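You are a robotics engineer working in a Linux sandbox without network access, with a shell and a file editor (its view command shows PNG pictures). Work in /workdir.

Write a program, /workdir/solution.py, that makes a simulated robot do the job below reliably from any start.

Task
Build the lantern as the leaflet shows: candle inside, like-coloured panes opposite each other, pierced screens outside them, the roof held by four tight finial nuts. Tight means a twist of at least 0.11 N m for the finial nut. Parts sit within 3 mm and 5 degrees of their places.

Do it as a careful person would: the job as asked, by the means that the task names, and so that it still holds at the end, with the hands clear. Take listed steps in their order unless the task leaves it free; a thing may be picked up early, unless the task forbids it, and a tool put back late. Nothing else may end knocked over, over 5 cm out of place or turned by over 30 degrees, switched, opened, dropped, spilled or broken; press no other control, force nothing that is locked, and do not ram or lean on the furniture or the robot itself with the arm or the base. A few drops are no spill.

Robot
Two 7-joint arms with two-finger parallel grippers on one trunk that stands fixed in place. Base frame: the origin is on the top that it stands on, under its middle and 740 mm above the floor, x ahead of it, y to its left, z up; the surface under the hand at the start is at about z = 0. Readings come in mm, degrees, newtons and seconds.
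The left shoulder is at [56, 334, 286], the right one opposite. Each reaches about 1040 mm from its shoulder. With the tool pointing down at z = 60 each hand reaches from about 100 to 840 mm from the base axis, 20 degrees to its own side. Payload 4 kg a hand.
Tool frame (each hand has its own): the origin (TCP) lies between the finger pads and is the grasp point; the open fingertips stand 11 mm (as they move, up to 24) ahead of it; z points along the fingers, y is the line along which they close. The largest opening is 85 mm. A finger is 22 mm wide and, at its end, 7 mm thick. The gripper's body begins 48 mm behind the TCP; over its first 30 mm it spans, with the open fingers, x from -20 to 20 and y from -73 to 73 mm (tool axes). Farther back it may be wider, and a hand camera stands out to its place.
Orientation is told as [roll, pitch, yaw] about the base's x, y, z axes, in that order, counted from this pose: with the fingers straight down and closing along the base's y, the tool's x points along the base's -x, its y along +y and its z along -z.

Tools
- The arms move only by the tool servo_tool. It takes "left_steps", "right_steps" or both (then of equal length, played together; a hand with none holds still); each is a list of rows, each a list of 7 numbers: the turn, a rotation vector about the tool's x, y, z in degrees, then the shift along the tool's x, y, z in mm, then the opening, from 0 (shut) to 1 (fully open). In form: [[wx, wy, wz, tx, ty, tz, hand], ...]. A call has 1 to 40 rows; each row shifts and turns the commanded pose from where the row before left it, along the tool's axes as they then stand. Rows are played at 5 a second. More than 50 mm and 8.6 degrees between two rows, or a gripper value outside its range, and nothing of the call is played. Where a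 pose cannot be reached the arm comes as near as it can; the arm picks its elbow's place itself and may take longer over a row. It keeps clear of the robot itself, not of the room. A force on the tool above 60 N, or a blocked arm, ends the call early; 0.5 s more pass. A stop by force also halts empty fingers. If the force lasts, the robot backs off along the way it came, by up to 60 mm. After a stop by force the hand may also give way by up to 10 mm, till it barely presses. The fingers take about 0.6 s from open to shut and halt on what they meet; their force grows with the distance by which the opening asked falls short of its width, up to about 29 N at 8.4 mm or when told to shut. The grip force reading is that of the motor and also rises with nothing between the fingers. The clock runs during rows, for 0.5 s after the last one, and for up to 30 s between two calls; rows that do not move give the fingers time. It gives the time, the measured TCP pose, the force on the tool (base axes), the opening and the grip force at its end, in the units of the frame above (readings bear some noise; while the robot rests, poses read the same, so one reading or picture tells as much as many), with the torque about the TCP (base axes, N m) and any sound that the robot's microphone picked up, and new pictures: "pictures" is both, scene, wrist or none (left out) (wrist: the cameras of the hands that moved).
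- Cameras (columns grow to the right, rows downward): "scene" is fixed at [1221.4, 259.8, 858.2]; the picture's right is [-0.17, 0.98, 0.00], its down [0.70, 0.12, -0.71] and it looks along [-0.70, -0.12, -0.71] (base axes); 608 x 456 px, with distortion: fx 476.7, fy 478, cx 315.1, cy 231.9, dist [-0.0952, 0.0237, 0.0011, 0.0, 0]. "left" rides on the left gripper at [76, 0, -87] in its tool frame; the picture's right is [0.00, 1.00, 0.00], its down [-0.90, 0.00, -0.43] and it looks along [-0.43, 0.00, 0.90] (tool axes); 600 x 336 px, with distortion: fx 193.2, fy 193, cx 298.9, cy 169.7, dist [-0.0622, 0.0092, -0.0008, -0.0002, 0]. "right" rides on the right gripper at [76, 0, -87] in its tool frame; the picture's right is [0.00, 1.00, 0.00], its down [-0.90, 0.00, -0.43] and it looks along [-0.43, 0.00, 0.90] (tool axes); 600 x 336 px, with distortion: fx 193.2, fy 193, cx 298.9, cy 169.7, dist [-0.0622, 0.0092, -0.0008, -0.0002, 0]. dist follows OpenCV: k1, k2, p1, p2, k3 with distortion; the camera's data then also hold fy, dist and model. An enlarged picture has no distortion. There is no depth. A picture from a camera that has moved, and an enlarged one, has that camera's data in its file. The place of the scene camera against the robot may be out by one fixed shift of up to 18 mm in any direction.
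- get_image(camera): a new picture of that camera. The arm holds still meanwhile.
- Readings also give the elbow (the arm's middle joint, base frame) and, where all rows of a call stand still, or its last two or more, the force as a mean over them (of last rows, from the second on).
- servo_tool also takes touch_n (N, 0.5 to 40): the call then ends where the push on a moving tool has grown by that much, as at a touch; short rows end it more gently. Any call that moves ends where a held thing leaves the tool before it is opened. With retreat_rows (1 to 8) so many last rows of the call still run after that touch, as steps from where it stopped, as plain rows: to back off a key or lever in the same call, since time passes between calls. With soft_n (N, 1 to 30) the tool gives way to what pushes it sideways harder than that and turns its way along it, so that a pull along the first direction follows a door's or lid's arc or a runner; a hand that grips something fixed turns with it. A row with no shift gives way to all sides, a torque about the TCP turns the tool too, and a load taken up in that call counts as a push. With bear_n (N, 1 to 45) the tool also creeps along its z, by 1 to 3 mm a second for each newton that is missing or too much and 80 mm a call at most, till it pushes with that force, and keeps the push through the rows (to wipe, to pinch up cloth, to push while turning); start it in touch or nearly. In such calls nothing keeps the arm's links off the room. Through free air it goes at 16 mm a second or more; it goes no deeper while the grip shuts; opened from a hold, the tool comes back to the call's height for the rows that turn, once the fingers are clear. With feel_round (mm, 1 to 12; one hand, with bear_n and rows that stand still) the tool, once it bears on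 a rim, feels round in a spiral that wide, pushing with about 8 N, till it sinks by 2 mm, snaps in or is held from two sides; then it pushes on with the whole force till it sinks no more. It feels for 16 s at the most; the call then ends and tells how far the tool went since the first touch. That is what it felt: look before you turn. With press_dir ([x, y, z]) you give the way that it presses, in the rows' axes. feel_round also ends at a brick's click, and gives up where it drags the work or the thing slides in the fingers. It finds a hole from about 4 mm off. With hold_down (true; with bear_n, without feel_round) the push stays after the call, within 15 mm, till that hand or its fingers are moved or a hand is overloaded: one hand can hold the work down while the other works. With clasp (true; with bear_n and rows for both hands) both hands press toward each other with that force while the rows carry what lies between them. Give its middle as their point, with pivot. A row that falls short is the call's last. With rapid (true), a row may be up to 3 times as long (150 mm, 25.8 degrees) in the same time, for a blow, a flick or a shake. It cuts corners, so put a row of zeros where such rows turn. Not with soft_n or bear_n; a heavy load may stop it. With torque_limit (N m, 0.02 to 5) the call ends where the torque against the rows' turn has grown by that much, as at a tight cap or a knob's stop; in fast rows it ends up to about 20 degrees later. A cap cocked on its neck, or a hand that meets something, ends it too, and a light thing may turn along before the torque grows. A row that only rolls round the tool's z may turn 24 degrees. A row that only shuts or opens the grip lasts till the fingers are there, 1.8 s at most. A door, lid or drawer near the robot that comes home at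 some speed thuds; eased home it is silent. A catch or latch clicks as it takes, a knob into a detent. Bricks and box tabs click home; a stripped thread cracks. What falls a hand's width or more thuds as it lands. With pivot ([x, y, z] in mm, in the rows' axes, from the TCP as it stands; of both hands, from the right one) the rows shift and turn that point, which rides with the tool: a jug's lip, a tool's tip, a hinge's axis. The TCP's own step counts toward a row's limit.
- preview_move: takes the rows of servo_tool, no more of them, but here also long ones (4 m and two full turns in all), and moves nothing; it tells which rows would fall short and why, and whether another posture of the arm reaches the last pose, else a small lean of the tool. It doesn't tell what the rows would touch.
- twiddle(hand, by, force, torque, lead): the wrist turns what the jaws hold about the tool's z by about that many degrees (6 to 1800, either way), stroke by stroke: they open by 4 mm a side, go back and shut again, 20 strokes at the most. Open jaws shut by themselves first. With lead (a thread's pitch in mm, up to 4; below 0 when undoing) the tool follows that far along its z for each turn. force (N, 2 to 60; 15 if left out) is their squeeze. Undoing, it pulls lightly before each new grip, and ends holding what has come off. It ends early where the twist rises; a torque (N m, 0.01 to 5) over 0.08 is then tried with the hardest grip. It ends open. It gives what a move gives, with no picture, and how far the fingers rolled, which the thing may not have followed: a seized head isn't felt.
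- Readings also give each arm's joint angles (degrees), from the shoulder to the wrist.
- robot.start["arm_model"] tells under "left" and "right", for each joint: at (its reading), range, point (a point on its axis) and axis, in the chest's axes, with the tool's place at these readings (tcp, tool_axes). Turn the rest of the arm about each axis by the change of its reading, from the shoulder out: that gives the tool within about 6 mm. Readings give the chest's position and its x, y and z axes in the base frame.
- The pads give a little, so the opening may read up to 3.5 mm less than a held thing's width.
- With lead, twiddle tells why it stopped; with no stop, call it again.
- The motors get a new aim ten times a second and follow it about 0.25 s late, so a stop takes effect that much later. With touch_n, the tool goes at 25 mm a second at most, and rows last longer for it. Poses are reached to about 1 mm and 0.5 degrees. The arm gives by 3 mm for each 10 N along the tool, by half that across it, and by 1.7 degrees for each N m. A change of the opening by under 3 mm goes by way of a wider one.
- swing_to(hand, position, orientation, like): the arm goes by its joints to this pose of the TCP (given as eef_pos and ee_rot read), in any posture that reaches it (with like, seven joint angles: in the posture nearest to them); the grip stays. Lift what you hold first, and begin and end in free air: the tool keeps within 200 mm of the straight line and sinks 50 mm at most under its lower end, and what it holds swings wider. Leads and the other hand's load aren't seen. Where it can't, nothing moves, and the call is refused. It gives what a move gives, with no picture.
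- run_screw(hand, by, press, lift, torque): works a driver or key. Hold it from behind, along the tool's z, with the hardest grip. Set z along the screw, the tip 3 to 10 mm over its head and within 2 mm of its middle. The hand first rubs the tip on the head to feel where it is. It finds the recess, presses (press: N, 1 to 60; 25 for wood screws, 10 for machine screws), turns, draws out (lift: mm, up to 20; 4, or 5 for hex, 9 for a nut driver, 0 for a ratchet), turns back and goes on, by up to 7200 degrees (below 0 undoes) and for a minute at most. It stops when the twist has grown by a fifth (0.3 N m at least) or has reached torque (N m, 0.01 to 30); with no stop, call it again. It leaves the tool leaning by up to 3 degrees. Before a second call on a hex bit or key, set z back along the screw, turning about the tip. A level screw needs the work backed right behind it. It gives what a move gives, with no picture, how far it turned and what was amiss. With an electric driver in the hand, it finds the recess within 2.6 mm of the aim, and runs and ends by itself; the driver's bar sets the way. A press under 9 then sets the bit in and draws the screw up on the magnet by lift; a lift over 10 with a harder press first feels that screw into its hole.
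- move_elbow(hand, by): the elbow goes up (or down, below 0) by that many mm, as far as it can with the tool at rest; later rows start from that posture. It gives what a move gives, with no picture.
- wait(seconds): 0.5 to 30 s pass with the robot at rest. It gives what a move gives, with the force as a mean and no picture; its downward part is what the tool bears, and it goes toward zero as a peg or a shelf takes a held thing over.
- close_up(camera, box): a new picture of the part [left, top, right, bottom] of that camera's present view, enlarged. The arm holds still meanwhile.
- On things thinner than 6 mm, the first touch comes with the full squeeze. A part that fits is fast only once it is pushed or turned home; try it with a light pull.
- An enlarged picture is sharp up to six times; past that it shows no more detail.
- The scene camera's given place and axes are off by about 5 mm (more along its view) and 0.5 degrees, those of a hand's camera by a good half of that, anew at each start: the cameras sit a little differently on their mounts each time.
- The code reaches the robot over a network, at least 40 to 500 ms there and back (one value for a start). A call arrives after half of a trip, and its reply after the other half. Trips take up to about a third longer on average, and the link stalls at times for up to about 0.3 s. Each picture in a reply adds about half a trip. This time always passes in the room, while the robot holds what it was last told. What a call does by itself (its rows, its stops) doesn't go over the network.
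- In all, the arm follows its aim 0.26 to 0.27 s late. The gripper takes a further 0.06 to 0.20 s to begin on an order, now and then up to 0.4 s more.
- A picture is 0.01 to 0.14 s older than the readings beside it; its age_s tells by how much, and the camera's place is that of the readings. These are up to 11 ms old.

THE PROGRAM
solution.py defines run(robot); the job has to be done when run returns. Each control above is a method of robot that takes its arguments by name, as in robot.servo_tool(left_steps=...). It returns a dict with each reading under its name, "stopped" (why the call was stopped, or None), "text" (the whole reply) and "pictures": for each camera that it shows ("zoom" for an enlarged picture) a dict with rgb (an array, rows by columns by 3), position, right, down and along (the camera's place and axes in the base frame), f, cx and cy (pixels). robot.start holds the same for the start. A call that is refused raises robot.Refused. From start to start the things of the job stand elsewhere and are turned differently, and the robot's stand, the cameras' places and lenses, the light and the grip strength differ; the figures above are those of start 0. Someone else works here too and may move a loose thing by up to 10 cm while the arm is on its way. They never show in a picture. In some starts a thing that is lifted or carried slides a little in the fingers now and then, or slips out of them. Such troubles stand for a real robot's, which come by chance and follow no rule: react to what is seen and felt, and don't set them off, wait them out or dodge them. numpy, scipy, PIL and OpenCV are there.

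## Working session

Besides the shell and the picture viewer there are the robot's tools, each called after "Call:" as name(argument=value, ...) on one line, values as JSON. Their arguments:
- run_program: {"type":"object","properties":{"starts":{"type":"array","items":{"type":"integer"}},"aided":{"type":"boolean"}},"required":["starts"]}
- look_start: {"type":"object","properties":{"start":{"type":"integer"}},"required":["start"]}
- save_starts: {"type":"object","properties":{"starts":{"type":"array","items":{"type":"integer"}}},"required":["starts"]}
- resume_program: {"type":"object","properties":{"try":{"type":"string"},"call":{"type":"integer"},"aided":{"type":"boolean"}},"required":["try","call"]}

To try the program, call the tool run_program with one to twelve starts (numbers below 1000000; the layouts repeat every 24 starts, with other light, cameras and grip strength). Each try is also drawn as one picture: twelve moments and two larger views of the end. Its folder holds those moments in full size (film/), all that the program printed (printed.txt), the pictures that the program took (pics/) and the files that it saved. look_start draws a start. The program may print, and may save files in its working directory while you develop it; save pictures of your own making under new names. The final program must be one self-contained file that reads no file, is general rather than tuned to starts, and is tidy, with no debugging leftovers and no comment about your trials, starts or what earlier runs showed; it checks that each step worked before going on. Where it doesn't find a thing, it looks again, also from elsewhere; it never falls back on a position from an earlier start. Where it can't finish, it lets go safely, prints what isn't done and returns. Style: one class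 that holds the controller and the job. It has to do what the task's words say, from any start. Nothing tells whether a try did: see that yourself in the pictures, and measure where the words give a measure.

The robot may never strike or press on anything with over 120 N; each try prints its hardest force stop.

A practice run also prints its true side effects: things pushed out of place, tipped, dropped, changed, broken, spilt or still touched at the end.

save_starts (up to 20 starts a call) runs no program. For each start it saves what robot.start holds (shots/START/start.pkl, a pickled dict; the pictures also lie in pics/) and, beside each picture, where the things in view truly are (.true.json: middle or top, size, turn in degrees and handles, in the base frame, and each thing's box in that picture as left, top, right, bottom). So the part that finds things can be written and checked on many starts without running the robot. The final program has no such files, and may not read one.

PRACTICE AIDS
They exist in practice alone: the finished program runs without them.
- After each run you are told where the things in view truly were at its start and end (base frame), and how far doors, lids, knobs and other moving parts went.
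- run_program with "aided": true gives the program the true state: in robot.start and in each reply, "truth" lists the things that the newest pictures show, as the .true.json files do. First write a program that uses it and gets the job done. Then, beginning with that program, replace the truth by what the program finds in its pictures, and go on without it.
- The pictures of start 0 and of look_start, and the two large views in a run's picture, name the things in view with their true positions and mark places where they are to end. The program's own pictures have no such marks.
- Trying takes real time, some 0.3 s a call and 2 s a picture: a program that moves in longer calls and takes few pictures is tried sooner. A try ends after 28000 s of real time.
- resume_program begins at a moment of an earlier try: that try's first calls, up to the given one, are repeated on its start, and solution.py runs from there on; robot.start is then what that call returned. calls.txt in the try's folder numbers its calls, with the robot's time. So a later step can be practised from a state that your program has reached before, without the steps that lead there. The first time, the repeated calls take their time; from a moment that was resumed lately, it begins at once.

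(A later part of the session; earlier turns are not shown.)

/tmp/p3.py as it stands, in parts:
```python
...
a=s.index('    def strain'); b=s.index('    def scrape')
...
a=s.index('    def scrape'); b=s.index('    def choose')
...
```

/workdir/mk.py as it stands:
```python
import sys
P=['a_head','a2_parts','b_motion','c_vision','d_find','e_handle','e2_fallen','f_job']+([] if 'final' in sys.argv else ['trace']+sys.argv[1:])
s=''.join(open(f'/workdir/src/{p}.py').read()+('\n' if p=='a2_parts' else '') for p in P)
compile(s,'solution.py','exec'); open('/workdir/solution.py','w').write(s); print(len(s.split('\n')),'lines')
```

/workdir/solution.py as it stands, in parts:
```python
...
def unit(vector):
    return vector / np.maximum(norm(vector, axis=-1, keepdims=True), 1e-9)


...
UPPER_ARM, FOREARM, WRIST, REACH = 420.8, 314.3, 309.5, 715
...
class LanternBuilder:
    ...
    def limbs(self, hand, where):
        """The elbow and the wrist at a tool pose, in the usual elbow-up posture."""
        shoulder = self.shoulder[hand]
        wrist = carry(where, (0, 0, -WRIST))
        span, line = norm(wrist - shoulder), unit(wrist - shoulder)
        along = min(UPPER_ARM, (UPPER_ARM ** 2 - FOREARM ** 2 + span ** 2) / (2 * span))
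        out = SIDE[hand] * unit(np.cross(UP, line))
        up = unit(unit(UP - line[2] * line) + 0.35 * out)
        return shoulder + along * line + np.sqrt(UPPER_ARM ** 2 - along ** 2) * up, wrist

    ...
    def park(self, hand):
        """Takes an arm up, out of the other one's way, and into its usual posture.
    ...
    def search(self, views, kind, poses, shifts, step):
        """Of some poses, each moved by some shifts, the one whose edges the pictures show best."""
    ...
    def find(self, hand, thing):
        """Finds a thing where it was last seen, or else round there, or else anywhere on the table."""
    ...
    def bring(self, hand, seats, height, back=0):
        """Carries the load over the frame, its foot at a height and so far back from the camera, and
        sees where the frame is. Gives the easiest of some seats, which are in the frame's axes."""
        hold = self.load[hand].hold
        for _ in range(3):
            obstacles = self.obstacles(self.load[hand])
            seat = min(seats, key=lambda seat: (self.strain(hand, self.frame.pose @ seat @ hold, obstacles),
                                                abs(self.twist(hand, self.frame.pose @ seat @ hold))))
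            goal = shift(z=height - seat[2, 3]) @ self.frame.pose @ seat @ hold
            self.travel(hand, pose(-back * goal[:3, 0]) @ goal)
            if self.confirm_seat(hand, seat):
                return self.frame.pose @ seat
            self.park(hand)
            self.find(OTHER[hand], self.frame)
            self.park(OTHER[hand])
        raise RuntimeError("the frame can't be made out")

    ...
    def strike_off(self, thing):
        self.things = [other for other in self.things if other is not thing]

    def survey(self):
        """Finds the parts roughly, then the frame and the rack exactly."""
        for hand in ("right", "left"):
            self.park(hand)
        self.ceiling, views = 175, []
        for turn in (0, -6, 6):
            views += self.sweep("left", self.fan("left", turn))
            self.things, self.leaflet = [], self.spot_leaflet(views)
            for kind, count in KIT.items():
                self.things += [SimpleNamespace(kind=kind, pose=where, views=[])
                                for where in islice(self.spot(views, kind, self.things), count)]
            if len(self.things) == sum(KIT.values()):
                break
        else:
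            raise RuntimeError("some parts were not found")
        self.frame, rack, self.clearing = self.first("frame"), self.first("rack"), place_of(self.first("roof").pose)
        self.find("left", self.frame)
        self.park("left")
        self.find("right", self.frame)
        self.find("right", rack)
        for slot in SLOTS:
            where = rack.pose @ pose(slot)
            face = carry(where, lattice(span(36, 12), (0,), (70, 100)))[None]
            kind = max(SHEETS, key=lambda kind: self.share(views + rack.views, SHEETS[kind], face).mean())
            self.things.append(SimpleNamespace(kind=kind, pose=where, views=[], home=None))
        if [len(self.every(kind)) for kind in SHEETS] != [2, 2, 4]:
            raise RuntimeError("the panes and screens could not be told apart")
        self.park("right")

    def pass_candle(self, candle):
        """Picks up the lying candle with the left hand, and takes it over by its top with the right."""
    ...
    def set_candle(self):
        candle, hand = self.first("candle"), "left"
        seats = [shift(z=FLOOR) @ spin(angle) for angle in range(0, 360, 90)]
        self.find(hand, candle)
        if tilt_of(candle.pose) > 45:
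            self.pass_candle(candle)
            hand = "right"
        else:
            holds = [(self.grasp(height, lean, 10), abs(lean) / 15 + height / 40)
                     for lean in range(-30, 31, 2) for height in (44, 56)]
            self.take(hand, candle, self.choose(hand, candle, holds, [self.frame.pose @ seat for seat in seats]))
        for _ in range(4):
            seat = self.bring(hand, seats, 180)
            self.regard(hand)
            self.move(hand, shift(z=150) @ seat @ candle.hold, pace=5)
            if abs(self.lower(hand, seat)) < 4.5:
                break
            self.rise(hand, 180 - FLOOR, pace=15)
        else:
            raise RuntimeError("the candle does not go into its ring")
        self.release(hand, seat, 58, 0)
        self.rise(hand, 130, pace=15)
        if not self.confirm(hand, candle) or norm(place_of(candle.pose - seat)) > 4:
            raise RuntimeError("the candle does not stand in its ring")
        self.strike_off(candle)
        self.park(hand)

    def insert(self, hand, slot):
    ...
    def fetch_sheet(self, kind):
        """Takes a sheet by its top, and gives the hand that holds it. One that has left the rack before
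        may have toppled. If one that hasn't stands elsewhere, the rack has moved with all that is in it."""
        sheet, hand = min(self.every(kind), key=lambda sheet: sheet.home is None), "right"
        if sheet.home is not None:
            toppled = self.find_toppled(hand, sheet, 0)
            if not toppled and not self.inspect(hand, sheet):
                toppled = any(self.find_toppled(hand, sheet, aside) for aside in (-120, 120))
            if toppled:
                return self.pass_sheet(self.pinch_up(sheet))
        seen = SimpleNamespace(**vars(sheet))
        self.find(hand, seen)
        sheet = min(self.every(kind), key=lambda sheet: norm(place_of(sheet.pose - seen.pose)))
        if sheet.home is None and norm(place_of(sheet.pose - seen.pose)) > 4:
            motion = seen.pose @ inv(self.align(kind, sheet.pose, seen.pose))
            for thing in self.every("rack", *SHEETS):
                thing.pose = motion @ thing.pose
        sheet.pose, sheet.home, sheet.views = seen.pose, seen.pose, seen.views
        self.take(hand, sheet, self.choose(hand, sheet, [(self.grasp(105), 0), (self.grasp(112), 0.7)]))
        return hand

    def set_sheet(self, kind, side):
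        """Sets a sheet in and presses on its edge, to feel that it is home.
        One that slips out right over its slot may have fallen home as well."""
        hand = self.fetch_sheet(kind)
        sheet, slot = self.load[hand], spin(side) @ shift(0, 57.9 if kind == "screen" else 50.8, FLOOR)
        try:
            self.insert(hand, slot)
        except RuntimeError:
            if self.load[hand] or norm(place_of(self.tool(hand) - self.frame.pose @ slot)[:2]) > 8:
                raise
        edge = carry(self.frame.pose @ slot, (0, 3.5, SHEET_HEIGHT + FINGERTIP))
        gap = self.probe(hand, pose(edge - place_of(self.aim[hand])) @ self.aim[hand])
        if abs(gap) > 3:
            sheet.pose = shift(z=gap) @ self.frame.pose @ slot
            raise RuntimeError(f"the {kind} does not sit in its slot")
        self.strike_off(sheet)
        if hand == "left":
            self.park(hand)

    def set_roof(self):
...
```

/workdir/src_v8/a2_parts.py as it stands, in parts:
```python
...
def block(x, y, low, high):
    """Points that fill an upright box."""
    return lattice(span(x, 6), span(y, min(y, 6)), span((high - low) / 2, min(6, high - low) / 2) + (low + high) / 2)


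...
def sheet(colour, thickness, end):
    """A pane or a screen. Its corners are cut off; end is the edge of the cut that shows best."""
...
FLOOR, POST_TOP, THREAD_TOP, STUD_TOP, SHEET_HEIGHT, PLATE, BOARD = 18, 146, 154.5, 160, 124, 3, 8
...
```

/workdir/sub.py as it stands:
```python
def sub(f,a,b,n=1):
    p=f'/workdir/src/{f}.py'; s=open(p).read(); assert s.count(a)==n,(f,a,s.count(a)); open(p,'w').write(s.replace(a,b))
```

Call:
run_program(starts=[82,83,84,85,86,87,88,89,90,91,95,101])

```text
start 82: the program ran to its end; ended at 1777 s after 505 calls; force stops 0; side effects: none; picture: runs/038_start82/film.png
truly, at the start (base frame, mm): lantern frame middle [454.0, 39.0, 80.0], turned 145.0 degrees; pierced screen middle [264.0, -245.0, 70.0], turned -41.0 degrees; pierced screen middle [298.0, -205.0, 70.0], turned -41.0 degrees; pierced screen middle [332.0, -166.0, 70.0], turned -41.0 degrees; pierced screen middle [366.0, -126.0, 70.0], turned -41.0 degrees; orange pane middle [166.0, -160.0, 70.0], turned -41.0 degrees; purple pane middle [200.0, -120.0, 70.0], turned -41.0 degrees; orange pane middle [234.0, -81.0, 70.0], turned -41.0 degrees; purple pane middle [268.0, -41.0, 70.0], turned -41.0 degrees; pillar candle middle [720.0, 356.0, 51.0], turned -126.0 degrees; lantern roof middle [565.0, 255.0, 48.0], turned 56.0 degrees; finial nut middle [560.0, -17.0, 15.0], turned 152.0 degrees; finial nut middle [734.0, 139.0, 23.0], turned -97.0 degrees; finial nut middle [786.0, 199.0, 23.0], turned -1.0 degrees; finial nut middle [829.0, 243.0, 23.0], turned 52.0 degrees; lantern leaflet middle [452.0, 467.0, 133.0], turned 45.0 degrees
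truly, at the end (base frame, mm): lantern frame middle [453.0, 40.0, 80.0], turned 145.0 degrees; pierced screen middle [487.0, 88.0, 80.0], turned -35.0 degrees; pierced screen middle [499.0, 6.0, 80.0], turned -125.0 degrees; pierced screen middle [420.0, -7.0, 80.0], turned -36.0 degrees; pierced screen middle [406.0, 73.0, 80.0], turned -125.0 degrees; purple pane middle [483.0, 82.0, 80.0], turned -35.0 degrees; orange pane middle [411.0, 70.0, 80.0], turned -125.0 degrees; purple pane middle [424.0, -1.0, 80.0], turned -35.0 degrees; pillar candle middle [453.0, 40.0, 61.0], turned -101.0 degrees; lantern roof middle [454.0, 40.0, 186.0], turned 55.0 degrees; finial nut middle [440.0, 115.0, 164.0], turned -131.0 degrees; finial nut middle [466.0, -35.0, 164.0], turned -89.0 degrees; finial nut middle [378.0, 27.0, 164.0], turned -44.0 degrees; finial nut middle [528.0, 53.0, 164.0], turned -38.0 degrees; lantern leaflet middle [452.0, 467.0, 133.0], turned 45.0 degrees; lantern sheet board middle [265.0, -145.0, 15.0], turned 49.0 degrees
TROUBLE 261 the nut slipped out of the fingers
TROUBLE 365 the nut slid in the fingers
The lantern is built. 505 calls

start 83: the program ran to its end; ended at 1861 s after 546 calls; force stops 0; side effects: none; picture: runs/038_start83/film.png
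truly, at the start (base frame, mm): lantern frame middle [477.0, 0.0, 80.0], turned -57.0 degrees; pierced screen middle [271.0, -237.0, 70.0], turned -38.0 degrees; pierced screen middle [303.0, -196.0, 70.0], turned -38.0 degrees; pierced screen middle [336.0, -155.0, 70.0], turned -38.0 degrees; pierced screen middle [368.0, -115.0, 70.0], turned -38.0 degrees; orange pane middle [170.0, -155.0, 70.0], turned -38.0 degrees; purple pane middle [202.0, -115.0, 70.0], turned -38.0 degrees; orange pane middle [234.0, -74.0, 70.0], turned -38.0 degrees; purple pane middle [267.0, -33.0, 70.0], turned -38.0 degrees; pillar candle middle [682.0, 301.0, 51.0], turned -158.0 degrees; lantern roof middle [565.0, 209.0, 48.0], turned 168.0 degrees; finial nut middle [619.0, -20.0, 15.0], turned -18.0 degrees; finial nut middle [734.0, 68.0, 10.0], turned 158.0 degrees; finial nut middle [835.0, 185.0, 15.0], turned -86.0 degrees; finial nut middle [756.0, 251.0, 23.0], turned 143.0 degrees; lantern leaflet middle [482.0, 512.0, 133.0], turned 40.0 degrees
truly, at the end (base frame, mm): lantern frame middle [476.0, 1.0, 80.0], turned -57.0 degrees; pierced screen middle [524.0, 32.0, 80.0], turned -57.0 degrees; pierced screen middle [508.0, -48.0, 80.0], turned -147.0 degrees; pierced screen middle [427.0, -31.0, 80.0], turned -57.0 degrees; pierced screen middle [446.0, 49.0, 80.0], turned -147.0 degrees; orange pane middle [504.0, -43.0, 80.0], turned -147.0 degrees; purple pane middle [519.0, 27.0, 80.0], turned -57.0 degrees; purple pane middle [434.0, -26.0, 80.0], turned -57.0 degrees; pillar candle middle [476.0, 2.0, 61.0], turned -146.0 degrees; lantern roof middle [477.0, 2.0, 186.0], turned 123.0 degrees; finial nut middle [492.0, 75.0, 164.0], turned -61.0 degrees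; finial nut middle [402.0, 17.0, 164.0], turned -89.0 degrees; finial nut middle [551.0, -16.0, 164.0], turned -115.0 degrees; finial nut middle [460.0, -74.0, 164.0], turned 114.0 degrees; lantern leaflet middle [482.0, 512.0, 133.0], turned 40.0 degrees; lantern sheet board middle [269.0, -135.0, 15.0], turned 51.0 degrees
TROUBLE 395 the nut slipped out of the fingers
TROUBLE 482 the nut slipped out of the fingers
The lantern is built. 546 calls

start 84: the program ran to its end; ended at 1839 s after 492 calls; force stops 0; side effects: none; picture: runs/038_start84/film.png
truly, at the start (base frame, mm): lantern frame middle [307.0, 173.0, 80.0], turned 25.0 degrees; pierced screen middle [222.0, -201.0, 70.0], turned -46.0 degrees; pierced screen middle [260.0, -165.0, 70.0], turned -46.0 degrees; pierced screen middle [297.0, -128.0, 70.0], turned -46.0 degrees; pierced screen middle [334.0, -92.0, 70.0], turned -46.0 degrees; orange pane middle [132.0, -107.0, 70.0], turned -46.0 degrees; purple pane middle [170.0, -71.0, 70.0], turned -46.0 degrees; orange pane middle [207.0, -34.0, 70.0], turned -46.0 degrees; purple pane middle [244.0, 2.0, 70.0], turned -46.0 degrees; pillar candle middle [684.0, 481.0, 43.0], turned 93.0 degrees; lantern roof middle [544.0, 272.0, 48.0], turned -134.0 degrees; finial nut middle [454.0, 22.0, 15.0], turned -172.0 degrees; finial nut middle [686.0, 97.0, 15.0], turned -136.0 degrees; finial nut middle [735.0, 158.0, 15.0], turned 176.0 degrees; finial nut middle [787.0, 260.0, 23.0], turned 1.0 degrees; lantern leaflet middle [441.0, 531.0, 133.0], turned 31.0 degrees
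truly, at the end (base frame, mm): lantern frame middle [304.0, 174.0, 80.0], turned 24.0 degrees; pierced screen middle [356.0, 198.0, 80.0], turned -66.0 degrees; pierced screen middle [327.0, 121.0, 80.0], turned -156.0 degrees; pierced screen middle [251.0, 151.0, 80.0], turned -66.0 degrees; pierced screen middle [280.0, 227.0, 80.0], turned -156.0 degrees; orange pane middle [325.0, 127.0, 80.0], turned -156.0 degrees; purple pane middle [350.0, 195.0, 80.0], turned -66.0 degrees; purple pane middle [257.0, 153.0, 80.0], turned -66.0 degrees; pillar candle middle [304.0, 175.0, 61.0], turned 57.0 degrees; lantern roof middle [304.0, 173.0, 186.0], turned -156.0 degrees; finial nut middle [331.0, 245.0, 164.0], turned -154.0 degrees; finial nut middle [276.0, 102.0, 164.0], turned -137.0 degrees; finial nut middle [233.0, 201.0, 164.0], turned -171.0 degrees; finial nut middle [375.0, 146.0, 164.0], turned 145.0 degrees; lantern leaflet middle [441.0, 531.0, 133.0], turned 31.0 degrees; lantern roof board middle [612.0, 263.0, 4.0], turned 46.0 degrees
TROUBLE 318 the nut has been moved
TROUBLE 404 the nut slipped out of the fingers
TROUBLE 432 the nut slipped out of the fingers
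The lantern is built. 492 calls

start 85: the program ran to its end; ended at 1654 s after 402 calls; force stops 0; side effects: none; picture: runs/038_start85/film.png
truly, at the start (base frame, mm): lantern frame middle [385.0, 108.0, 80.0], turned 129.0 degrees; pierced screen middle [273.0, -236.0, 70.0], turned -42.0 degrees; pierced screen middle [308.0, -197.0, 70.0], turned -42.0 degrees; pierced screen middle [343.0, -159.0, 70.0], turned -42.0 degrees; pierced screen middle [378.0, -120.0, 70.0], turned -42.0 degrees; orange pane middle [178.0, -147.0, 70.0], turned -42.0 degrees; purple pane middle [213.0, -109.0, 70.0], turned -42.0 degrees; orange pane middle [248.0, -70.0, 70.0], turned -42.0 degrees; purple pane middle [283.0, -32.0, 70.0], turned -42.0 degrees; pillar candle middle [696.0, 410.0, 43.0], turned 176.0 degrees; lantern roof middle [586.0, 260.0, 48.0], turned -137.0 degrees; finial nut middle [553.0, 1.0, 15.0], turned 168.0 degrees; finial nut middle [643.0, 31.0, 15.0], turned -65.0 degrees; finial nut middle [759.0, 122.0, 11.0], turned 39.0 degrees; finial nut middle [722.0, 307.0, 23.0], turned 153.0 degrees; lantern leaflet middle [470.0, 523.0, 133.0], turned 62.0 degrees
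truly, at the end (base frame, mm): lantern frame middle [383.0, 108.0, 80.0], turned 128.0 degrees; pierced screen middle [428.0, 144.0, 80.0], turned -52.0 degrees; pierced screen middle [419.0, 62.0, 80.0], turned -142.0 degrees; pierced screen middle [337.0, 72.0, 80.0], turned -52.0 degrees; orange pane middle [414.0, 68.0, 80.0], turned -142.0 degrees; purple pane middle [423.0, 140.0, 80.0], turned -52.0 degrees; purple pane middle [343.0, 77.0, 80.0], turned -52.0 degrees; lantern roof middle [383.0, 109.0, 186.0], turned -142.0 degrees; finial nut middle [392.0, 184.0, 164.0], turned -169.0 degrees; finial nut middle [374.0, 32.0, 164.0], turned -75.0 degrees; finial nut middle [459.0, 99.0, 164.0], turned 93.0 degrees; finial nut middle [307.0, 117.0, 164.0], turned 120.0 degrees; lantern leaflet middle [470.0, 523.0, 133.0], turned 62.0 degrees; lantern sheet board middle [276.0, -136.0, 15.0], turned 47.0 degrees
The lantern is built. 402 calls

start 86: the program ran to its end; ended at 1701 s after 402 calls; force stops 0; side effects: none; picture: runs/038_start86/film.png
truly, at the start (base frame, mm): lantern frame middle [352.0, 130.0, 80.0], turned 123.0 degrees; pierced screen middle [253.0, -228.0, 70.0], turned -53.0 degrees; pierced screen middle [295.0, -196.0, 70.0], turned -53.0 degrees; pierced screen middle [336.0, -165.0, 70.0], turned -53.0 degrees; pierced screen middle [378.0, -134.0, 70.0], turned -53.0 degrees; orange pane middle [176.0, -123.0, 70.0], turned -53.0 degrees; purple pane middle [217.0, -92.0, 70.0], turned -53.0 degrees; orange pane middle [258.0, -61.0, 70.0], turned -53.0 degrees; purple pane middle [300.0, -29.0, 70.0], turned -53.0 degrees; pillar candle middle [737.0, 432.0, 43.0], turned -118.0 degrees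; lantern roof middle [565.0, 194.0, 48.0], turned 141.0 degrees; finial nut middle [650.0, 69.0, 23.0], turned -57.0 degrees; finial nut middle [685.0, 86.0, 23.0], turned 41.0 degrees; finial nut middle [761.0, 137.0, 23.0], turned 42.0 degrees; finial nut middle [768.0, 369.0, 15.0], turned 46.0 degrees; lantern leaflet middle [466.0, 479.0, 133.0], turned 55.0 degrees
truly, at the end (base frame, mm): lantern frame middle [351.0, 131.0, 80.0], turned 124.0 degrees; pierced screen middle [399.0, 164.0, 80.0], turned -56.0 degrees; pierced screen middle [384.0, 83.0, 80.0], turned -146.0 degrees; pierced screen middle [303.0, 98.0, 80.0], turned -56.0 degrees; pierced screen middle [319.0, 179.0, 80.0], turned -146.0 degrees; orange pane middle [380.0, 89.0, 80.0], turned -146.0 degrees; purple pane middle [394.0, 159.0, 80.0], turned -56.0 degrees; purple pane middle [310.0, 102.0, 80.0], turned -56.0 degrees; pillar candle middle [351.0, 131.0, 61.0], turned -124.0 degrees; lantern roof middle [350.0, 131.0, 186.0], turned 124.0 degrees; finial nut middle [365.0, 206.0, 164.0], turned -149.0 degrees; finial nut middle [337.0, 56.0, 164.0], turned 27.0 degrees; finial nut middle [426.0, 117.0, 164.0], turned 88.0 degrees; finial nut middle [276.0, 145.0, 164.0], turned 8.0 degrees; lantern leaflet middle [466.0, 479.0, 133.0], turned 55.0 degrees; lantern sheet board middle [276.0, -129.0, 15.0], turned 37.0 degrees
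The lantern is built. 402 calls

start 87: the program ran to its end; ended at 1574 s after 423 calls; force stops 0; side effects: none; picture: runs/038_start87/film.png
truly, at the start (base frame, mm): lantern frame middle [395.0, 110.0, 80.0], turned -65.0 degrees; pierced screen middle [277.0, -240.0, 70.0], turned -45.0 degrees; pierced screen middle [314.0, -203.0, 70.0], turned -45.0 degrees; pierced screen middle [350.0, -166.0, 70.0], turned -45.0 degrees; pierced screen middle [387.0, -129.0, 70.0], turned -45.0 degrees; orange pane middle [185.0, -149.0, 70.0], turned -45.0 degrees; purple pane middle [222.0, -111.0, 70.0], turned -45.0 degrees; orange pane middle [258.0, -74.0, 70.0], turned -45.0 degrees; purple pane middle [295.0, -37.0, 70.0], turned -45.0 degrees; pillar candle middle [729.0, 418.0, 43.0], turned -106.0 degrees; lantern roof middle [565.0, 243.0, 48.0], turned -135.0 degrees; finial nut middle [624.0, 153.0, 23.0], turned -58.0 degrees; finial nut middle [716.0, 165.0, 23.0], turned -125.0 degrees; finial nut middle [699.0, 210.0, 23.0], turned 106.0 degrees; finial nut middle [834.0, 249.0, 15.0], turned 59.0 degrees; lantern sheet board middle [286.0, -138.0, 15.0], turned 45.0 degrees
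truly, at the end (base frame, mm): lantern frame middle [394.0, 109.0, 80.0], turned -65.0 degrees; pierced screen middle [447.0, 134.0, 80.0], turned -65.0 degrees; pierced screen middle [419.0, 56.0, 80.0], turned -155.0 degrees; pierced screen middle [342.0, 85.0, 80.0], turned -65.0 degrees; pierced screen middle [369.0, 161.0, 80.0], turned -155.0 degrees; orange pane middle [416.0, 63.0, 80.0], turned -155.0 degrees; purple pane middle [440.0, 130.0, 80.0], turned -65.0 degrees; orange pane middle [372.0, 155.0, 80.0], turned -155.0 degrees; purple pane middle [348.0, 88.0, 80.0], turned -65.0 degrees; pillar candle middle [395.0, 109.0, 61.0], turned -128.0 degrees; lantern roof middle [396.0, 109.0, 186.0], turned -155.0 degrees; finial nut middle [420.0, 181.0, 164.0], turned -68.0 degrees; finial nut middle [322.0, 135.0, 164.0], turned -126.0 degrees; finial nut middle [368.0, 37.0, 164.0], turned 82.0 degrees; finial nut middle [466.0, 83.0, 164.0], turned 24.0 degrees; lantern leaflet middle [482.0, 511.0, 133.0], turned 48.0 degrees
TROUBLE 332 the nut slipped out of the fingers
The lantern is built. 423 calls

start 88: the program ran to its end; ended at 1475 s after 381 calls; force stops 0; side effects: none; picture: runs/038_start88/film.png
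truly, at the start (base frame, mm): lantern frame middle [365.0, 124.0, 80.0], turned 169.0 degrees; pierced screen middle [278.0, -244.0, 70.0], turned -40.0 degrees; pierced screen middle [312.0, -204.0, 70.0], turned -40.0 degrees; pierced screen middle [346.0, -165.0, 70.0], turned -40.0 degrees; pierced screen middle [379.0, -125.0, 70.0], turned -40.0 degrees; orange pane middle [180.0, -159.0, 70.0], turned -40.0 degrees; purple pane middle [214.0, -119.0, 70.0], turned -40.0 degrees; orange pane middle [247.0, -80.0, 70.0], turned -40.0 degrees; purple pane middle [281.0, -40.0, 70.0], turned -40.0 degrees; pillar candle middle [683.0, 328.0, 51.0], turned 152.0 degrees; lantern roof middle [573.0, 233.0, 48.0], turned -135.0 degrees; finial nut middle [553.0, 25.0, 15.0], turned -71.0 degrees; finial nut middle [597.0, -12.0, 15.0], turned 180.0 degrees; finial nut middle [688.0, 190.0, 23.0], turned -159.0 degrees; finial nut middle [750.0, 257.0, 23.0], turned 138.0 degrees; lantern sheet board middle [280.0, -142.0, 15.0], turned 50.0 degrees
truly, at the end (base frame, mm): lantern frame middle [364.0, 124.0, 80.0], turned 169.0 degrees; pierced screen middle [375.0, 181.0, 80.0], turned 169.0 degrees; pierced screen middle [421.0, 113.0, 80.0], turned -101.0 degrees; pierced screen middle [354.0, 68.0, 80.0], turned 169.0 degrees; pierced screen middle [307.0, 135.0, 80.0], turned -101.0 degrees; orange pane middle [415.0, 115.0, 80.0], turned -101.0 degrees; purple pane middle [373.0, 174.0, 80.0], turned 169.0 degrees; orange pane middle [314.0, 134.0, 80.0], turned -101.0 degrees; purple pane middle [355.0, 74.0, 80.0], turned 169.0 degrees; pillar candle middle [364.0, 125.0, 61.0], turned 111.0 degrees; lantern roof middle [364.0, 125.0, 186.0], turned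 -101.0 degrees; finial nut middle [321.0, 187.0, 164.0], turned -62.0 degrees; finial nut middle [407.0, 61.0, 164.0], turned -171.0 degrees; finial nut middle [301.0, 81.0, 164.0], turned 156.0 degrees; finial nut middle [427.0, 167.0, 164.0], turned 136.0 degrees; lantern leaflet middle [504.0, 502.0, 133.0], turned 46.0 degrees
The lantern is built. 381 calls

start 89: the program ran to its end; ended at 1595 s after 403 calls; force stops 0; side effects: none; picture: runs/038_start89/film.png
truly, at the start (base frame, mm): lantern frame middle [360.0, 137.0, 80.0], turned 81.0 degrees; pierced screen middle [262.0, -240.0, 70.0], turned -43.0 degrees; pierced screen middle [298.0, -202.0, 70.0], turned -43.0 degrees; pierced screen middle [333.0, -164.0, 70.0], turned -43.0 degrees; pierced screen middle [368.0, -126.0, 70.0], turned -43.0 degrees; orange pane middle [168.0, -151.0, 70.0], turned -43.0 degrees; purple pane middle [203.0, -113.0, 70.0], turned -43.0 degrees; orange pane middle [239.0, -75.0, 70.0], turned -43.0 degrees; purple pane middle [274.0, -37.0, 70.0], turned -43.0 degrees; pillar candle middle [697.0, 322.0, 51.0], turned 144.0 degrees; lantern roof middle [568.0, 244.0, 48.0], turned -136.0 degrees; finial nut middle [716.0, 61.0, 15.0], turned -66.0 degrees; finial nut middle [756.0, 94.0, 15.0], turned -3.0 degrees; finial nut middle [744.0, 211.0, 23.0], turned 67.0 degrees; finial nut middle [731.0, 273.0, 23.0], turned -72.0 degrees; lantern leaflet middle [497.0, 494.0, 133.0], turned 53.0 degrees
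truly, at the end (base frame, mm): lantern frame middle [360.0, 137.0, 80.0], turned 80.0 degrees; pierced screen middle [370.0, 194.0, 80.0], turned 170.0 degrees; pierced screen middle [416.0, 127.0, 80.0], turned -100.0 degrees; pierced screen middle [350.0, 81.0, 80.0], turned 170.0 degrees; pierced screen middle [302.0, 148.0, 80.0], turned -100.0 degrees; orange pane middle [411.0, 129.0, 80.0], turned -100.0 degrees; purple pane middle [351.0, 86.0, 80.0], turned 170.0 degrees; pillar candle middle [360.0, 137.0, 61.0], turned 105.0 degrees; lantern roof middle [359.0, 138.0, 186.0], turned -100.0 degrees; finial nut middle [297.0, 93.0, 164.0], turned 133.0 degrees; finial nut middle [422.0, 181.0, 164.0], turned 76.0 degrees; finial nut middle [404.0, 75.0, 164.0], turned 62.0 degrees; finial nut middle [316.0, 200.0, 164.0], turned -90.0 degrees; lantern leaflet middle [497.0, 494.0, 133.0], turned 53.0 degrees; lantern sheet board middle [267.0, -140.0, 15.0], turned 47.0 degrees
The lantern is built. 403 calls

start 90: the program ran to its end; ended at 1549 s after 397 calls; force stops 0; side effects: none; picture: runs/038_start90/film.png
truly, at the start (base frame, mm): lantern frame middle [450.0, 45.0, 80.0], turned -102.0 degrees; pierced screen middle [266.0, -234.0, 70.0], turned -44.0 degrees; pierced screen middle [303.0, -196.0, 70.0], turned -44.0 degrees; pierced screen middle [339.0, -159.0, 70.0], turned -44.0 degrees; pierced screen middle [375.0, -122.0, 70.0], turned -44.0 degrees; orange pane middle [174.0, -142.0, 70.0], turned -44.0 degrees; purple pane middle [210.0, -105.0, 70.0], turned -44.0 degrees; orange pane middle [247.0, -68.0, 70.0], turned -44.0 degrees; purple pane middle [283.0, -30.0, 70.0], turned -44.0 degrees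; pillar candle middle [677.0, 351.0, 51.0], turned -88.0 degrees; lantern roof middle [572.0, 243.0, 48.0], turned -132.0 degrees; finial nut middle [572.0, -21.0, 15.0], turned 158.0 degrees; finial nut middle [740.0, 76.0, 15.0], turned -71.0 degrees; finial nut middle [723.0, 200.0, 23.0], turned -132.0 degrees; finial nut middle [695.0, 274.0, 23.0], turned 12.0 degrees; lantern sheet board middle [275.0, -132.0, 15.0], turned 46.0 degrees
truly, at the end (base frame, mm): lantern frame middle [450.0, 45.0, 80.0], turned -101.0 degrees; pierced screen middle [461.0, 102.0, 80.0], turned 169.0 degrees; pierced screen middle [507.0, 33.0, 80.0], turned -101.0 degrees; pierced screen middle [438.0, -12.0, 80.0], turned 169.0 degrees; pierced screen middle [394.0, 57.0, 80.0], turned -101.0 degrees; orange pane middle [500.0, 35.0, 80.0], turned -101.0 degrees; purple pane middle [460.0, 94.0, 80.0], turned 169.0 degrees; orange pane middle [400.0, 55.0, 80.0], turned -101.0 degrees; purple pane middle [441.0, -5.0, 80.0], turned 169.0 degrees; pillar candle middle [450.0, 44.0, 61.0], turned -129.0 degrees; lantern roof middle [449.0, 44.0, 186.0], turned -101.0 degrees; finial nut middle [407.0, 108.0, 164.0], turned 130.0 degrees; finial nut middle [513.0, 87.0, 164.0], turned 15.0 degrees; finial nut middle [386.0, 2.0, 164.0], turned 168.0 degrees; finial nut middle [492.0, -19.0, 164.0], turned 8.0 degrees; lantern leaflet middle [485.0, 478.0, 133.0], turned 49.0 degrees
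The lantern is built. 397 calls

start 91: the program ran to its end; ended at 1709 s after 440 calls; force stops 0; side effects: none; picture: runs/038_start91/film.png
truly, at the start (base frame, mm): lantern frame middle [466.0, 14.0, 80.0], turned 98.0 degrees; pierced screen middle [231.0, -216.0, 70.0], turned -41.0 degrees; pierced screen middle [265.0, -177.0, 70.0], turned -41.0 degrees; pierced screen middle [299.0, -137.0, 70.0], turned -41.0 degrees; pierced screen middle [333.0, -98.0, 70.0], turned -41.0 degrees; orange pane middle [133.0, -130.0, 70.0], turned -41.0 degrees; purple pane middle [167.0, -91.0, 70.0], turned -41.0 degrees; orange pane middle [201.0, -52.0, 70.0], turned -41.0 degrees; purple pane middle [235.0, -12.0, 70.0], turned -41.0 degrees; pillar candle middle [723.0, 283.0, 51.0], turned 168.0 degrees; lantern roof middle [547.0, 239.0, 48.0], turned -8.0 degrees; finial nut middle [597.0, 97.0, 23.0], turned 106.0 degrees; finial nut middle [652.0, 143.0, 23.0], turned -39.0 degrees; finial nut middle [786.0, 164.0, 11.0], turned -165.0 degrees; finial nut middle [731.0, 390.0, 15.0], turned -161.0 degrees; lantern roof board middle [621.0, 239.0, 4.0], turned 45.0 degrees
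truly, at the end (base frame, mm): lantern frame middle [466.0, 15.0, 80.0], turned 99.0 degrees; pierced screen middle [524.0, 23.0, 80.0], turned -81.0 degrees; pierced screen middle [475.0, -43.0, 80.0], turned -171.0 degrees; pierced screen middle [409.0, 6.0, 80.0], turned -81.0 degrees; pierced screen middle [457.0, 72.0, 80.0], turned -172.0 degrees; orange pane middle [474.0, -36.0, 80.0], turned -171.0 degrees; purple pane middle [517.0, 23.0, 80.0], turned -81.0 degrees; pillar candle middle [466.0, 15.0, 61.0], turned 146.0 degrees; lantern roof middle [467.0, 15.0, 186.0], turned -81.0 degrees; finial nut middle [511.0, 76.0, 164.0], turned 31.0 degrees; finial nut middle [421.0, -47.0, 164.0], turned -63.0 degrees; finial nut middle [528.0, -30.0, 164.0], turned 94.0 degrees; finial nut middle [404.0, 60.0, 164.0], turned 177.0 degrees; lantern leaflet middle [412.0, 513.0, 133.0], turned 44.0 degrees; lantern roof board middle [621.0, 239.0, 4.0], turned 45.0 degrees
The lantern is built. 440 calls

start 95: the program ran to its end; ended at 1526 s after 400 calls; force stops 0; side effects: none; picture: runs/038_start95/film.png
truly, at the start (base frame, mm): lantern frame middle [484.0, -5.0, 80.0], turned 90.0 degrees; pierced screen middle [280.0, -240.0, 70.0], turned -40.0 degrees; pierced screen middle [313.0, -201.0, 70.0], turned -40.0 degrees; pierced screen middle [347.0, -161.0, 70.0], turned -40.0 degrees; pierced screen middle [381.0, -122.0, 70.0], turned -40.0 degrees; orange pane middle [181.0, -155.0, 70.0], turned -40.0 degrees; purple pane middle [215.0, -115.0, 70.0], turned -40.0 degrees; orange pane middle [249.0, -76.0, 70.0], turned -40.0 degrees; purple pane middle [283.0, -36.0, 70.0], turned -40.0 degrees; pillar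 candle middle [714.0, 387.0, 43.0], turned -113.0 degrees; lantern roof middle [557.0, 237.0, 48.0], turned -139.0 degrees; finial nut middle [600.0, 144.0, 23.0], turned -54.0 degrees; finial nut middle [707.0, 37.0, 15.0], turned -108.0 degrees; finial nut middle [710.0, 132.0, 23.0], turned -13.0 degrees; finial nut middle [815.0, 242.0, 15.0], turned 157.0 degrees; lantern leaflet middle [469.0, 468.0, 133.0], turned 51.0 degrees
truly, at the end (base frame, mm): lantern frame middle [484.0, -5.0, 80.0], turned 92.0 degrees; pierced screen middle [542.0, -3.0, 80.0], turned -88.0 degrees; pierced screen middle [486.0, -62.0, 80.0], turned -178.0 degrees; pierced screen middle [426.0, -6.0, 80.0], turned -89.0 degrees; pierced screen middle [483.0, 53.0, 80.0], turned -179.0 degrees; orange pane middle [485.0, -56.0, 80.0], turned -178.0 degrees; purple pane middle [535.0, -4.0, 80.0], turned -89.0 degrees; orange pane middle [483.0, 47.0, 80.0], turned -178.0 degrees; purple pane middle [434.0, -6.0, 80.0], turned -89.0 degrees; pillar candle middle [483.0, -6.0, 61.0], turned -142.0 degrees; lantern roof middle [484.0, -5.0, 186.0], turned -178.0 degrees; finial nut middle [537.0, 50.0, 164.0], turned -2.0 degrees; finial nut middle [429.0, 48.0, 164.0], turned -112.0 degrees; finial nut middle [432.0, -60.0, 164.0], turned -51.0 degrees; finial nut middle [540.0, -57.0, 164.0], turned 118.0 degrees; lantern leaflet middle [469.0, 468.0, 133.0], turned 51.0 degrees
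The lantern is built. 400 calls

start 101: the program ran to its end; ended at 1697 s after 425 calls; force stops 0; side effects: none; picture: runs/038_start101/film.png
truly, at the start (base frame, mm): lantern frame middle [422.0, 49.0, 80.0], turned -104.0 degrees; pierced screen middle [187.0, -180.0, 70.0], turned -43.0 degrees; pierced screen middle [223.0, -142.0, 70.0], turned -43.0 degrees; pierced screen middle [259.0, -104.0, 70.0], turned -43.0 degrees; pierced screen middle [294.0, -67.0, 70.0], turned -43.0 degrees; orange pane middle [93.0, -90.0, 70.0], turned -43.0 degrees; purple pane middle [129.0, -52.0, 70.0], turned -43.0 degrees; orange pane middle [165.0, -15.0, 70.0], turned -43.0 degrees; purple pane middle [200.0, 23.0, 70.0], turned -43.0 degrees; pillar candle middle [563.0, 416.0, 51.0], turned -158.0 degrees; lantern roof middle [502.0, 304.0, 48.0], turned -135.0 degrees; finial nut middle [549.0, 115.0, 11.0], turned 137.0 degrees; finial nut middle [622.0, 177.0, 23.0], turned 38.0 degrees; finial nut middle [682.0, 162.0, 15.0], turned 119.0 degrees; finial nut middle [716.0, 376.0, 15.0], turned -36.0 degrees; lantern roof board middle [569.0, 293.0, 4.0], turned 45.0 degrees
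truly, at the end (base frame, mm): lantern frame middle [421.0, 49.0, 80.0], turned -105.0 degrees; pierced screen middle [436.0, 106.0, 80.0], turned 165.0 degrees; pierced screen middle [476.0, 34.0, 80.0], turned -105.0 degrees; pierced screen middle [406.0, -6.0, 80.0], turned 165.0 degrees; pierced screen middle [365.0, 64.0, 80.0], turned -105.0 degrees; orange pane middle [471.0, 36.0, 80.0], turned -105.0 degrees; orange pane middle [373.0, 62.0, 80.0], turned -105.0 degrees; purple pane middle [408.0, 0.0, 80.0], turned 165.0 degrees; pillar candle middle [421.0, 50.0, 61.0], turned 157.0 degrees; lantern roof middle [420.0, 49.0, 186.0], turned -105.0 degrees; finial nut middle [383.0, 115.0, 164.0], turned -142.0 degrees; finial nut middle [459.0, -17.0, 164.0], turned 33.0 degrees; finial nut middle [355.0, 11.0, 164.0], turned 65.0 degrees; finial nut middle [487.0, 87.0, 164.0], turned -29.0 degrees; lantern leaflet middle [404.0, 594.0, 133.0], turned 34.0 degrees; lantern roof board middle [569.0, 293.0, 4.0], turned 45.0 degrees
The lantern is built. 425 calls
```

```bash
cd /workdir && rm -rf src_v8 && cp -r src src_v8 && for d in runs/038_*; do echo $(basename $d) "torque-stops $(grep -c 'rose to the torque' $d/out.txt)" "probes: $(grep '^  probe' $d/out.txt | awk '{printf "%s ", $2}')" "| leant: $(grep -c 'leant on' $d/out.txt) reach: $(grep -c 'out of reach' $d/out.txt)"; done; grep -h "twidd" runs/038_start88/out.txt | cut -c130-420 | head -8
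```

```text
038_start101 torque-stops 4 probes: 0.1 0.2 0.4 0.2 0.2 0.1 0.3 0.2 0.0 0.2 0.3 0.1  | leant: 0 reach: 3
038_start82 torque-stops 4 probes: 0.5 0.3 0.4 0.3 0.0 0.4 0.1 0.1 0.4 0.3 0.3 0.4  | leant: 0 reach: 1
038_start83 torque-stops 4 probes: 0.2 0.3 0.2 -0.1 0.1 0.1 0.2 0.3 0.3 0.2 0.1 0.3  | leant: 0 reach: 8
038_start84 torque-stops 4 probes: 0.3 0.1 0.2 0.3 0.3 0.3 0.1 0.1 0.3 0.3 0.2 0.2  | leant: 0 reach: 7
038_start85 torque-stops 4 probes: 0.2 0.2 0.4 0.2 0.3 0.4 0.2 0.3 0.2 0.3 0.3 0.3  | leant: 0 reach: 4
038_start86 torque-stops 4 probes: 0.3 0.2 0.3 0.3 0.4 0.2 0.2 0.2 0.3 0.3 0.2 0.2  | leant: 0 reach: 4
038_start87 torque-stops 4 probes: 0.3 0.2 0.3 0.3 0.2 0.2 0.2 0.2 0.3 0.4 0.3 0.3  | leant: 0 reach: 4
038_start88 torque-stops 4 probes: 0.4 0.1 0.2 0.2 0.2 0.3 0.2 0.2 0.5 0.2 0.3 0.4  | leant: 0 reach: 1
038_start89 torque-stops 4 probes: 0.2 0.2 0.3 0.4 0.4 0.1 0.4 0.1 0.1 0.3 0.3 0.3  | leant: 0 reach: 4
038_start90 torque-stops 4 probes: 0.2 0.2 0.2 0.1 0.2 0.2 0.3 0.2 0.3 0.4 0.3 0.4  | leant: 0 reach: 2
038_start91 torque-stops 4 probes: 0.2 0.4 0.2 0.1 0.1 0.3 0.2 0.2 0.2 0.3 0.2 0.1  | leant: 0 reach: 3
038_start95 torque-stops 4 probes: 0.3 0.3 0.4 0.2 0.3 0.5 0.2 0.1 0.4 0.4 0.4 0.3  | leant: 0 reach: 3
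gers rolled: 960.0 | strokes: 6
olled: 900.0 | strokes: 6
olled: 244.0 | strokes: 4 | stopped: the twist at the wrist rose to the torque asked for
led: 940.0 | strokes: 6
ed: 900.0 | strokes: 6
olled: 244.0 | strokes: 4 | stopped: the twist at the wrist rose to the torque asked for
olled: 950.0 | strokes: 6
rolled: 900.0 | strokes: 6
```

```bash
cd /workdir && python3 - <<'E'
import cv2,glob,numpy as np
ims=[]
for d in sorted(glob.glob('runs/038_*')):
    im=cv2.imread(sorted(glob.glob(d+'/film/*'))[-1])
    im=cv2.resize(im,(456,342)); cv2.putText(im,d[9:],(5,18),0,.6,(255,255,255),2); ims.append(im)
cv2.imwrite('pics/m.png',np.vstack([np.hstack(ims[i:i+4]) for i in range(0,12,4)]))
E
```

```text
(no output)
```

View /workdir/pics/m.png

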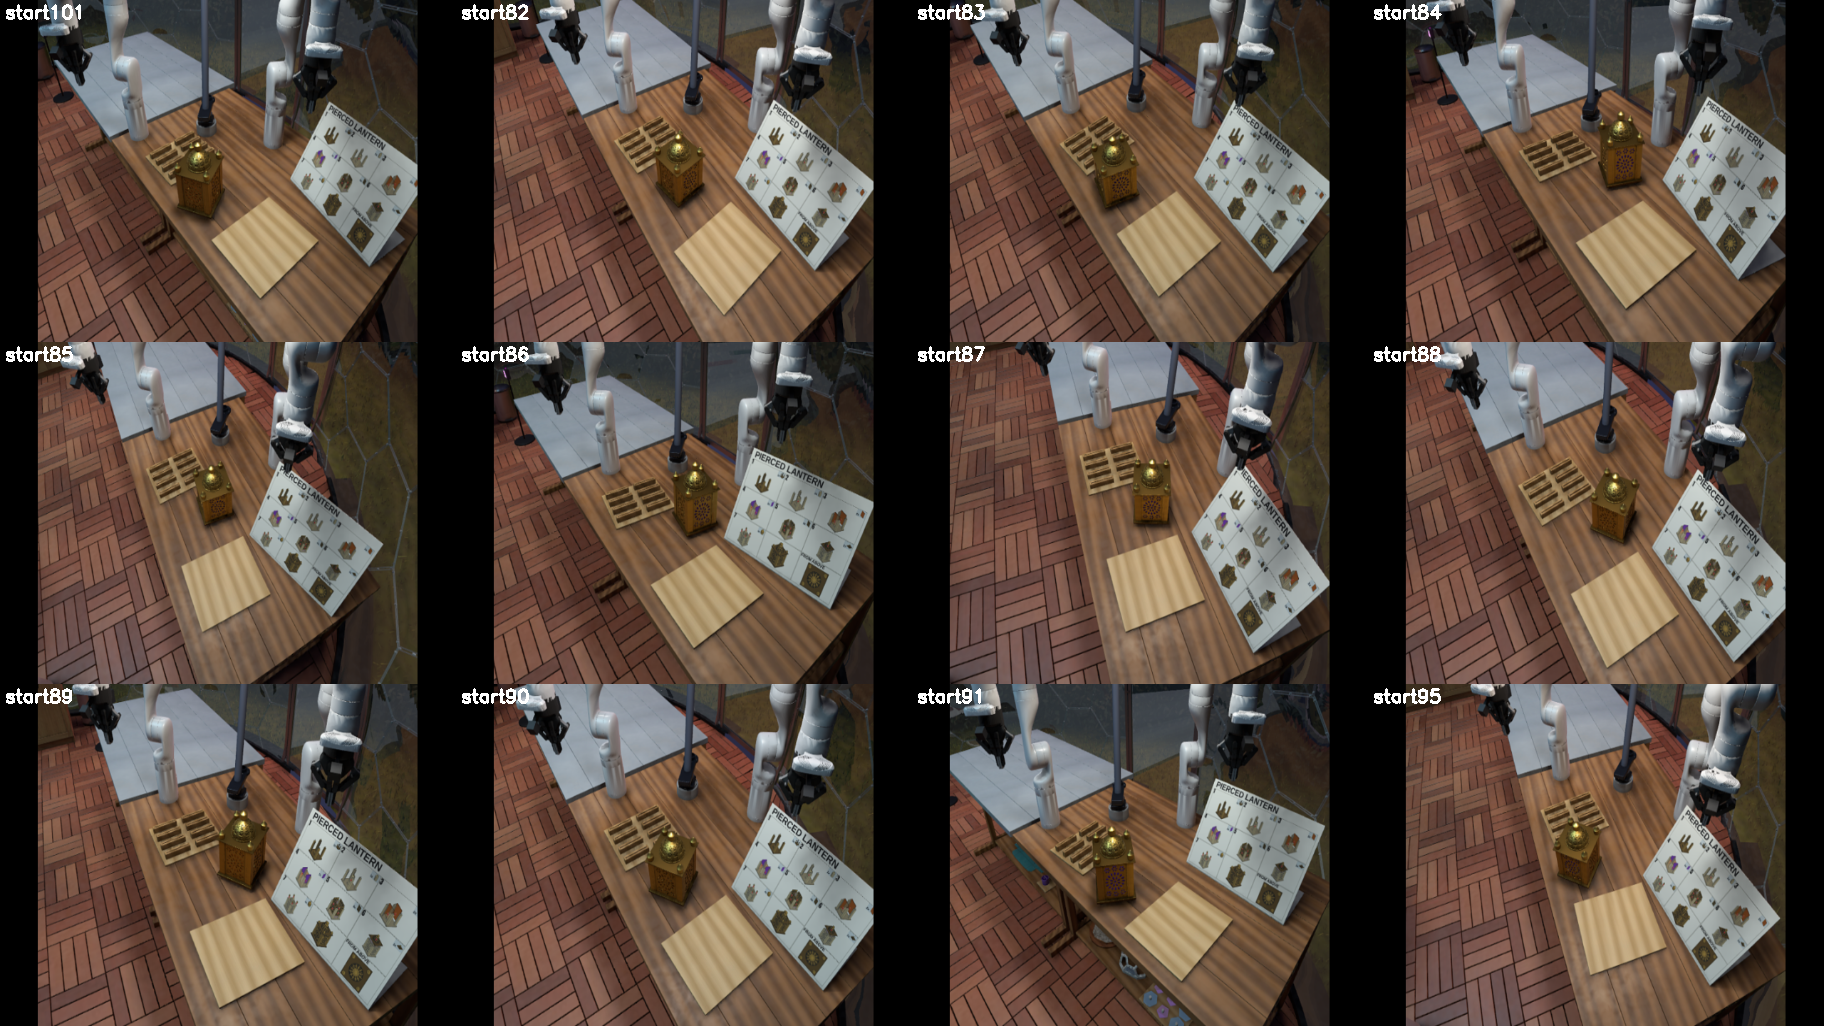

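```bash
cd /workdir && python3 - <<'E'
import re
from sub import sub
# names that locals shadowed
p='src/a2_parts.py'; s=open(p).read()
s=re.sub(r'\bpart\(','describe(',s); s=re.sub(r'\bsheet\(','describe_sheet(',s); open(p,'w').write(s)
sub('a2_parts','''    return describe((90, thickness, SHEET_HEIGHT), [block(45, thickness / 2, 0, SHEET_HEIGHT)], [signs], edges, period=180)''',
'''    bulk = block(45, thickness / 2, 0, SHEET_HEIGHT)
    return describe((90, thickness, SHEET_HEIGHT), [bulk], [signs], edges, period=180)''')
sub('a2_parts','''PARTS["stud"] = describe((6, 6, 11), [block(2, 2, 0, 11)], [], colour="steel",
                     bodies=[''','''PARTS["stud"] = describe(
    (6, 6, 11), [block(2, 2, 0, 11)], [], colour="steel",
    bodies=[''')
sub('b_motion','''        span, line = norm(wrist - shoulder), unit(wrist - shoulder)
        along = min(UPPER_ARM, (UPPER_ARM ** 2 - FOREARM ** 2 + span ** 2) / (2 * span))''','''        length, line = norm(wrist - shoulder), unit(wrist - shoulder)
        along = min(UPPER_ARM, (UPPER_ARM ** 2 - FOREARM ** 2 + length ** 2) / (2 * length))''')
# a step is struck off only as its very last act
sub('f_job','''        self.strike_off(candle)
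        self.park(hand)
''','''        self.park(hand)
        self.strike_off(candle)
''')
sub('f_job','''        self.strike_off(sheet)
        if hand == "left":
            self.park(hand)
''','''        self.strike_off(sheet)
''')
sub('f_job','''key=lambda sheet: sheet.home is None), "right"
''','''key=lambda sheet: sheet.home is None), "right"
        self.park("left")
''')
sub('f_job','''        self.park("right")
        self.find(hand, roof)''','''        self.park("right")
        self.park("left")
        self.find(hand, roof)''')
E
python3 mk.py final && python3 - <<'E'
import ast,re,collections
s=open('/workdir/solution.py').read(); L=s.split('\n')
print('long',[(i+1,len(l)) for i,l in enumerate(L) if len(l)>120], 'trailing',[i+1 for i,l in enumerate(L) if l!=l.rstrip()])
t=ast.parse(s)
loads=collections.Counter(n.id for n in ast.walk(t) if isinstance(n,ast.Name) and isinstance(n.ctx,ast.Load))
attrs=collections.Counter(n.attr for n in ast.walk(t) if isinstance(n,ast.Attribute) and isinstance(n.ctx,ast.Load))
top=set()
for n in t.body:
    if isinstance(n,(ast.Import,ast.ImportFrom)): top|={(a.asname or a.name) for a in n.names}
    elif isinstance(n,(ast.FunctionDef,ast.ClassDef)): top.add(n.name)
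    elif isinstance(n,ast.Assign): top|={x.id for g in n.targets for x in ast.walk(g) if isinstance(x,ast.Name) and isinstance(x.ctx,ast.Store)}
print('unused top',[x for x in top if not loads[x]])
C=[n for n in t.body if isinstance(n,ast.ClassDef)]; print('classes',[c.name for c in C])
print('unused methods',[f.name for f in C[0].body if isinstance(f,ast.FunctionDef) and not attrs[f.name]])
print('attrs never read',{n.attr for n in ast.walk(t) if isinstance(n,ast.Attribute) and isinstance(n.ctx,ast.Store) and not attrs[n.attr]})
for f in ast.walk(t):
    if isinstance(f,ast.FunctionDef):
        st={n.id for n in ast.walk(f) if isinstance(n,ast.Name) and isinstance(n.ctx,ast.Store)}|{a.arg for a in f.args.args}
        ld={n.id for n in ast.walk(f) if isinstance(n,ast.Name) and isinstance(n.ctx,ast.Load)}
        if st-ld-{'_','self'}: print('unused local',f.name,st-ld-{'_','self'})
        if st&top: print('shadows',f.name,st&top)
print([l.strip() for l in L if re.search(r'open\(|pickle|truth|trial|start \d|debug|print\(',l)])
print([l.strip() for l in L if '#' in l])
E
```

```text
1380 lines
long [] trailing []
unused top []
classes ['LanternBuilder']
unused methods ['__init__']
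attrs never read set()
shadows dashes {'run'}
unused local search {'score'}
['trial = moved(values)', '((self.project(view, carry(trial, points)) - pixels) * normals).sum(1)', 'print(trouble)', 'print(f"{name}: {trouble}")', 'print("Not done:", ", ".join(name for name, _ in steps[done:]))', 'print("The lantern is built.")']
['# The robot.', '# The parts.', 'TORQUE = 0.2  # N m: well over what counts as tight, and under what makes the fingers slip.', '# For each part: its width between the pads, and the opening with which the fingers go round it.', '# For each part in a hand: the height and the radius of what shows, and the ways in which it can slide.', "# Where a camera looks at a part from: the wrist's twist, the way out and aside, and the height.", '# The cells of the table that a survey covers.', "# Points that fill the trunk, and balls (x, y, z, radius) that fill a hand, in its tool's axes.", '# ---- Moving the arms ----', '# ---- Taking pictures ----', '# ---- Reading pictures ----', '# ---- Finding things ----', '# ---- Taking and putting things ----', '# ---- Retrieving a sheet that has toppled ----', '# ---- The job ----']
```

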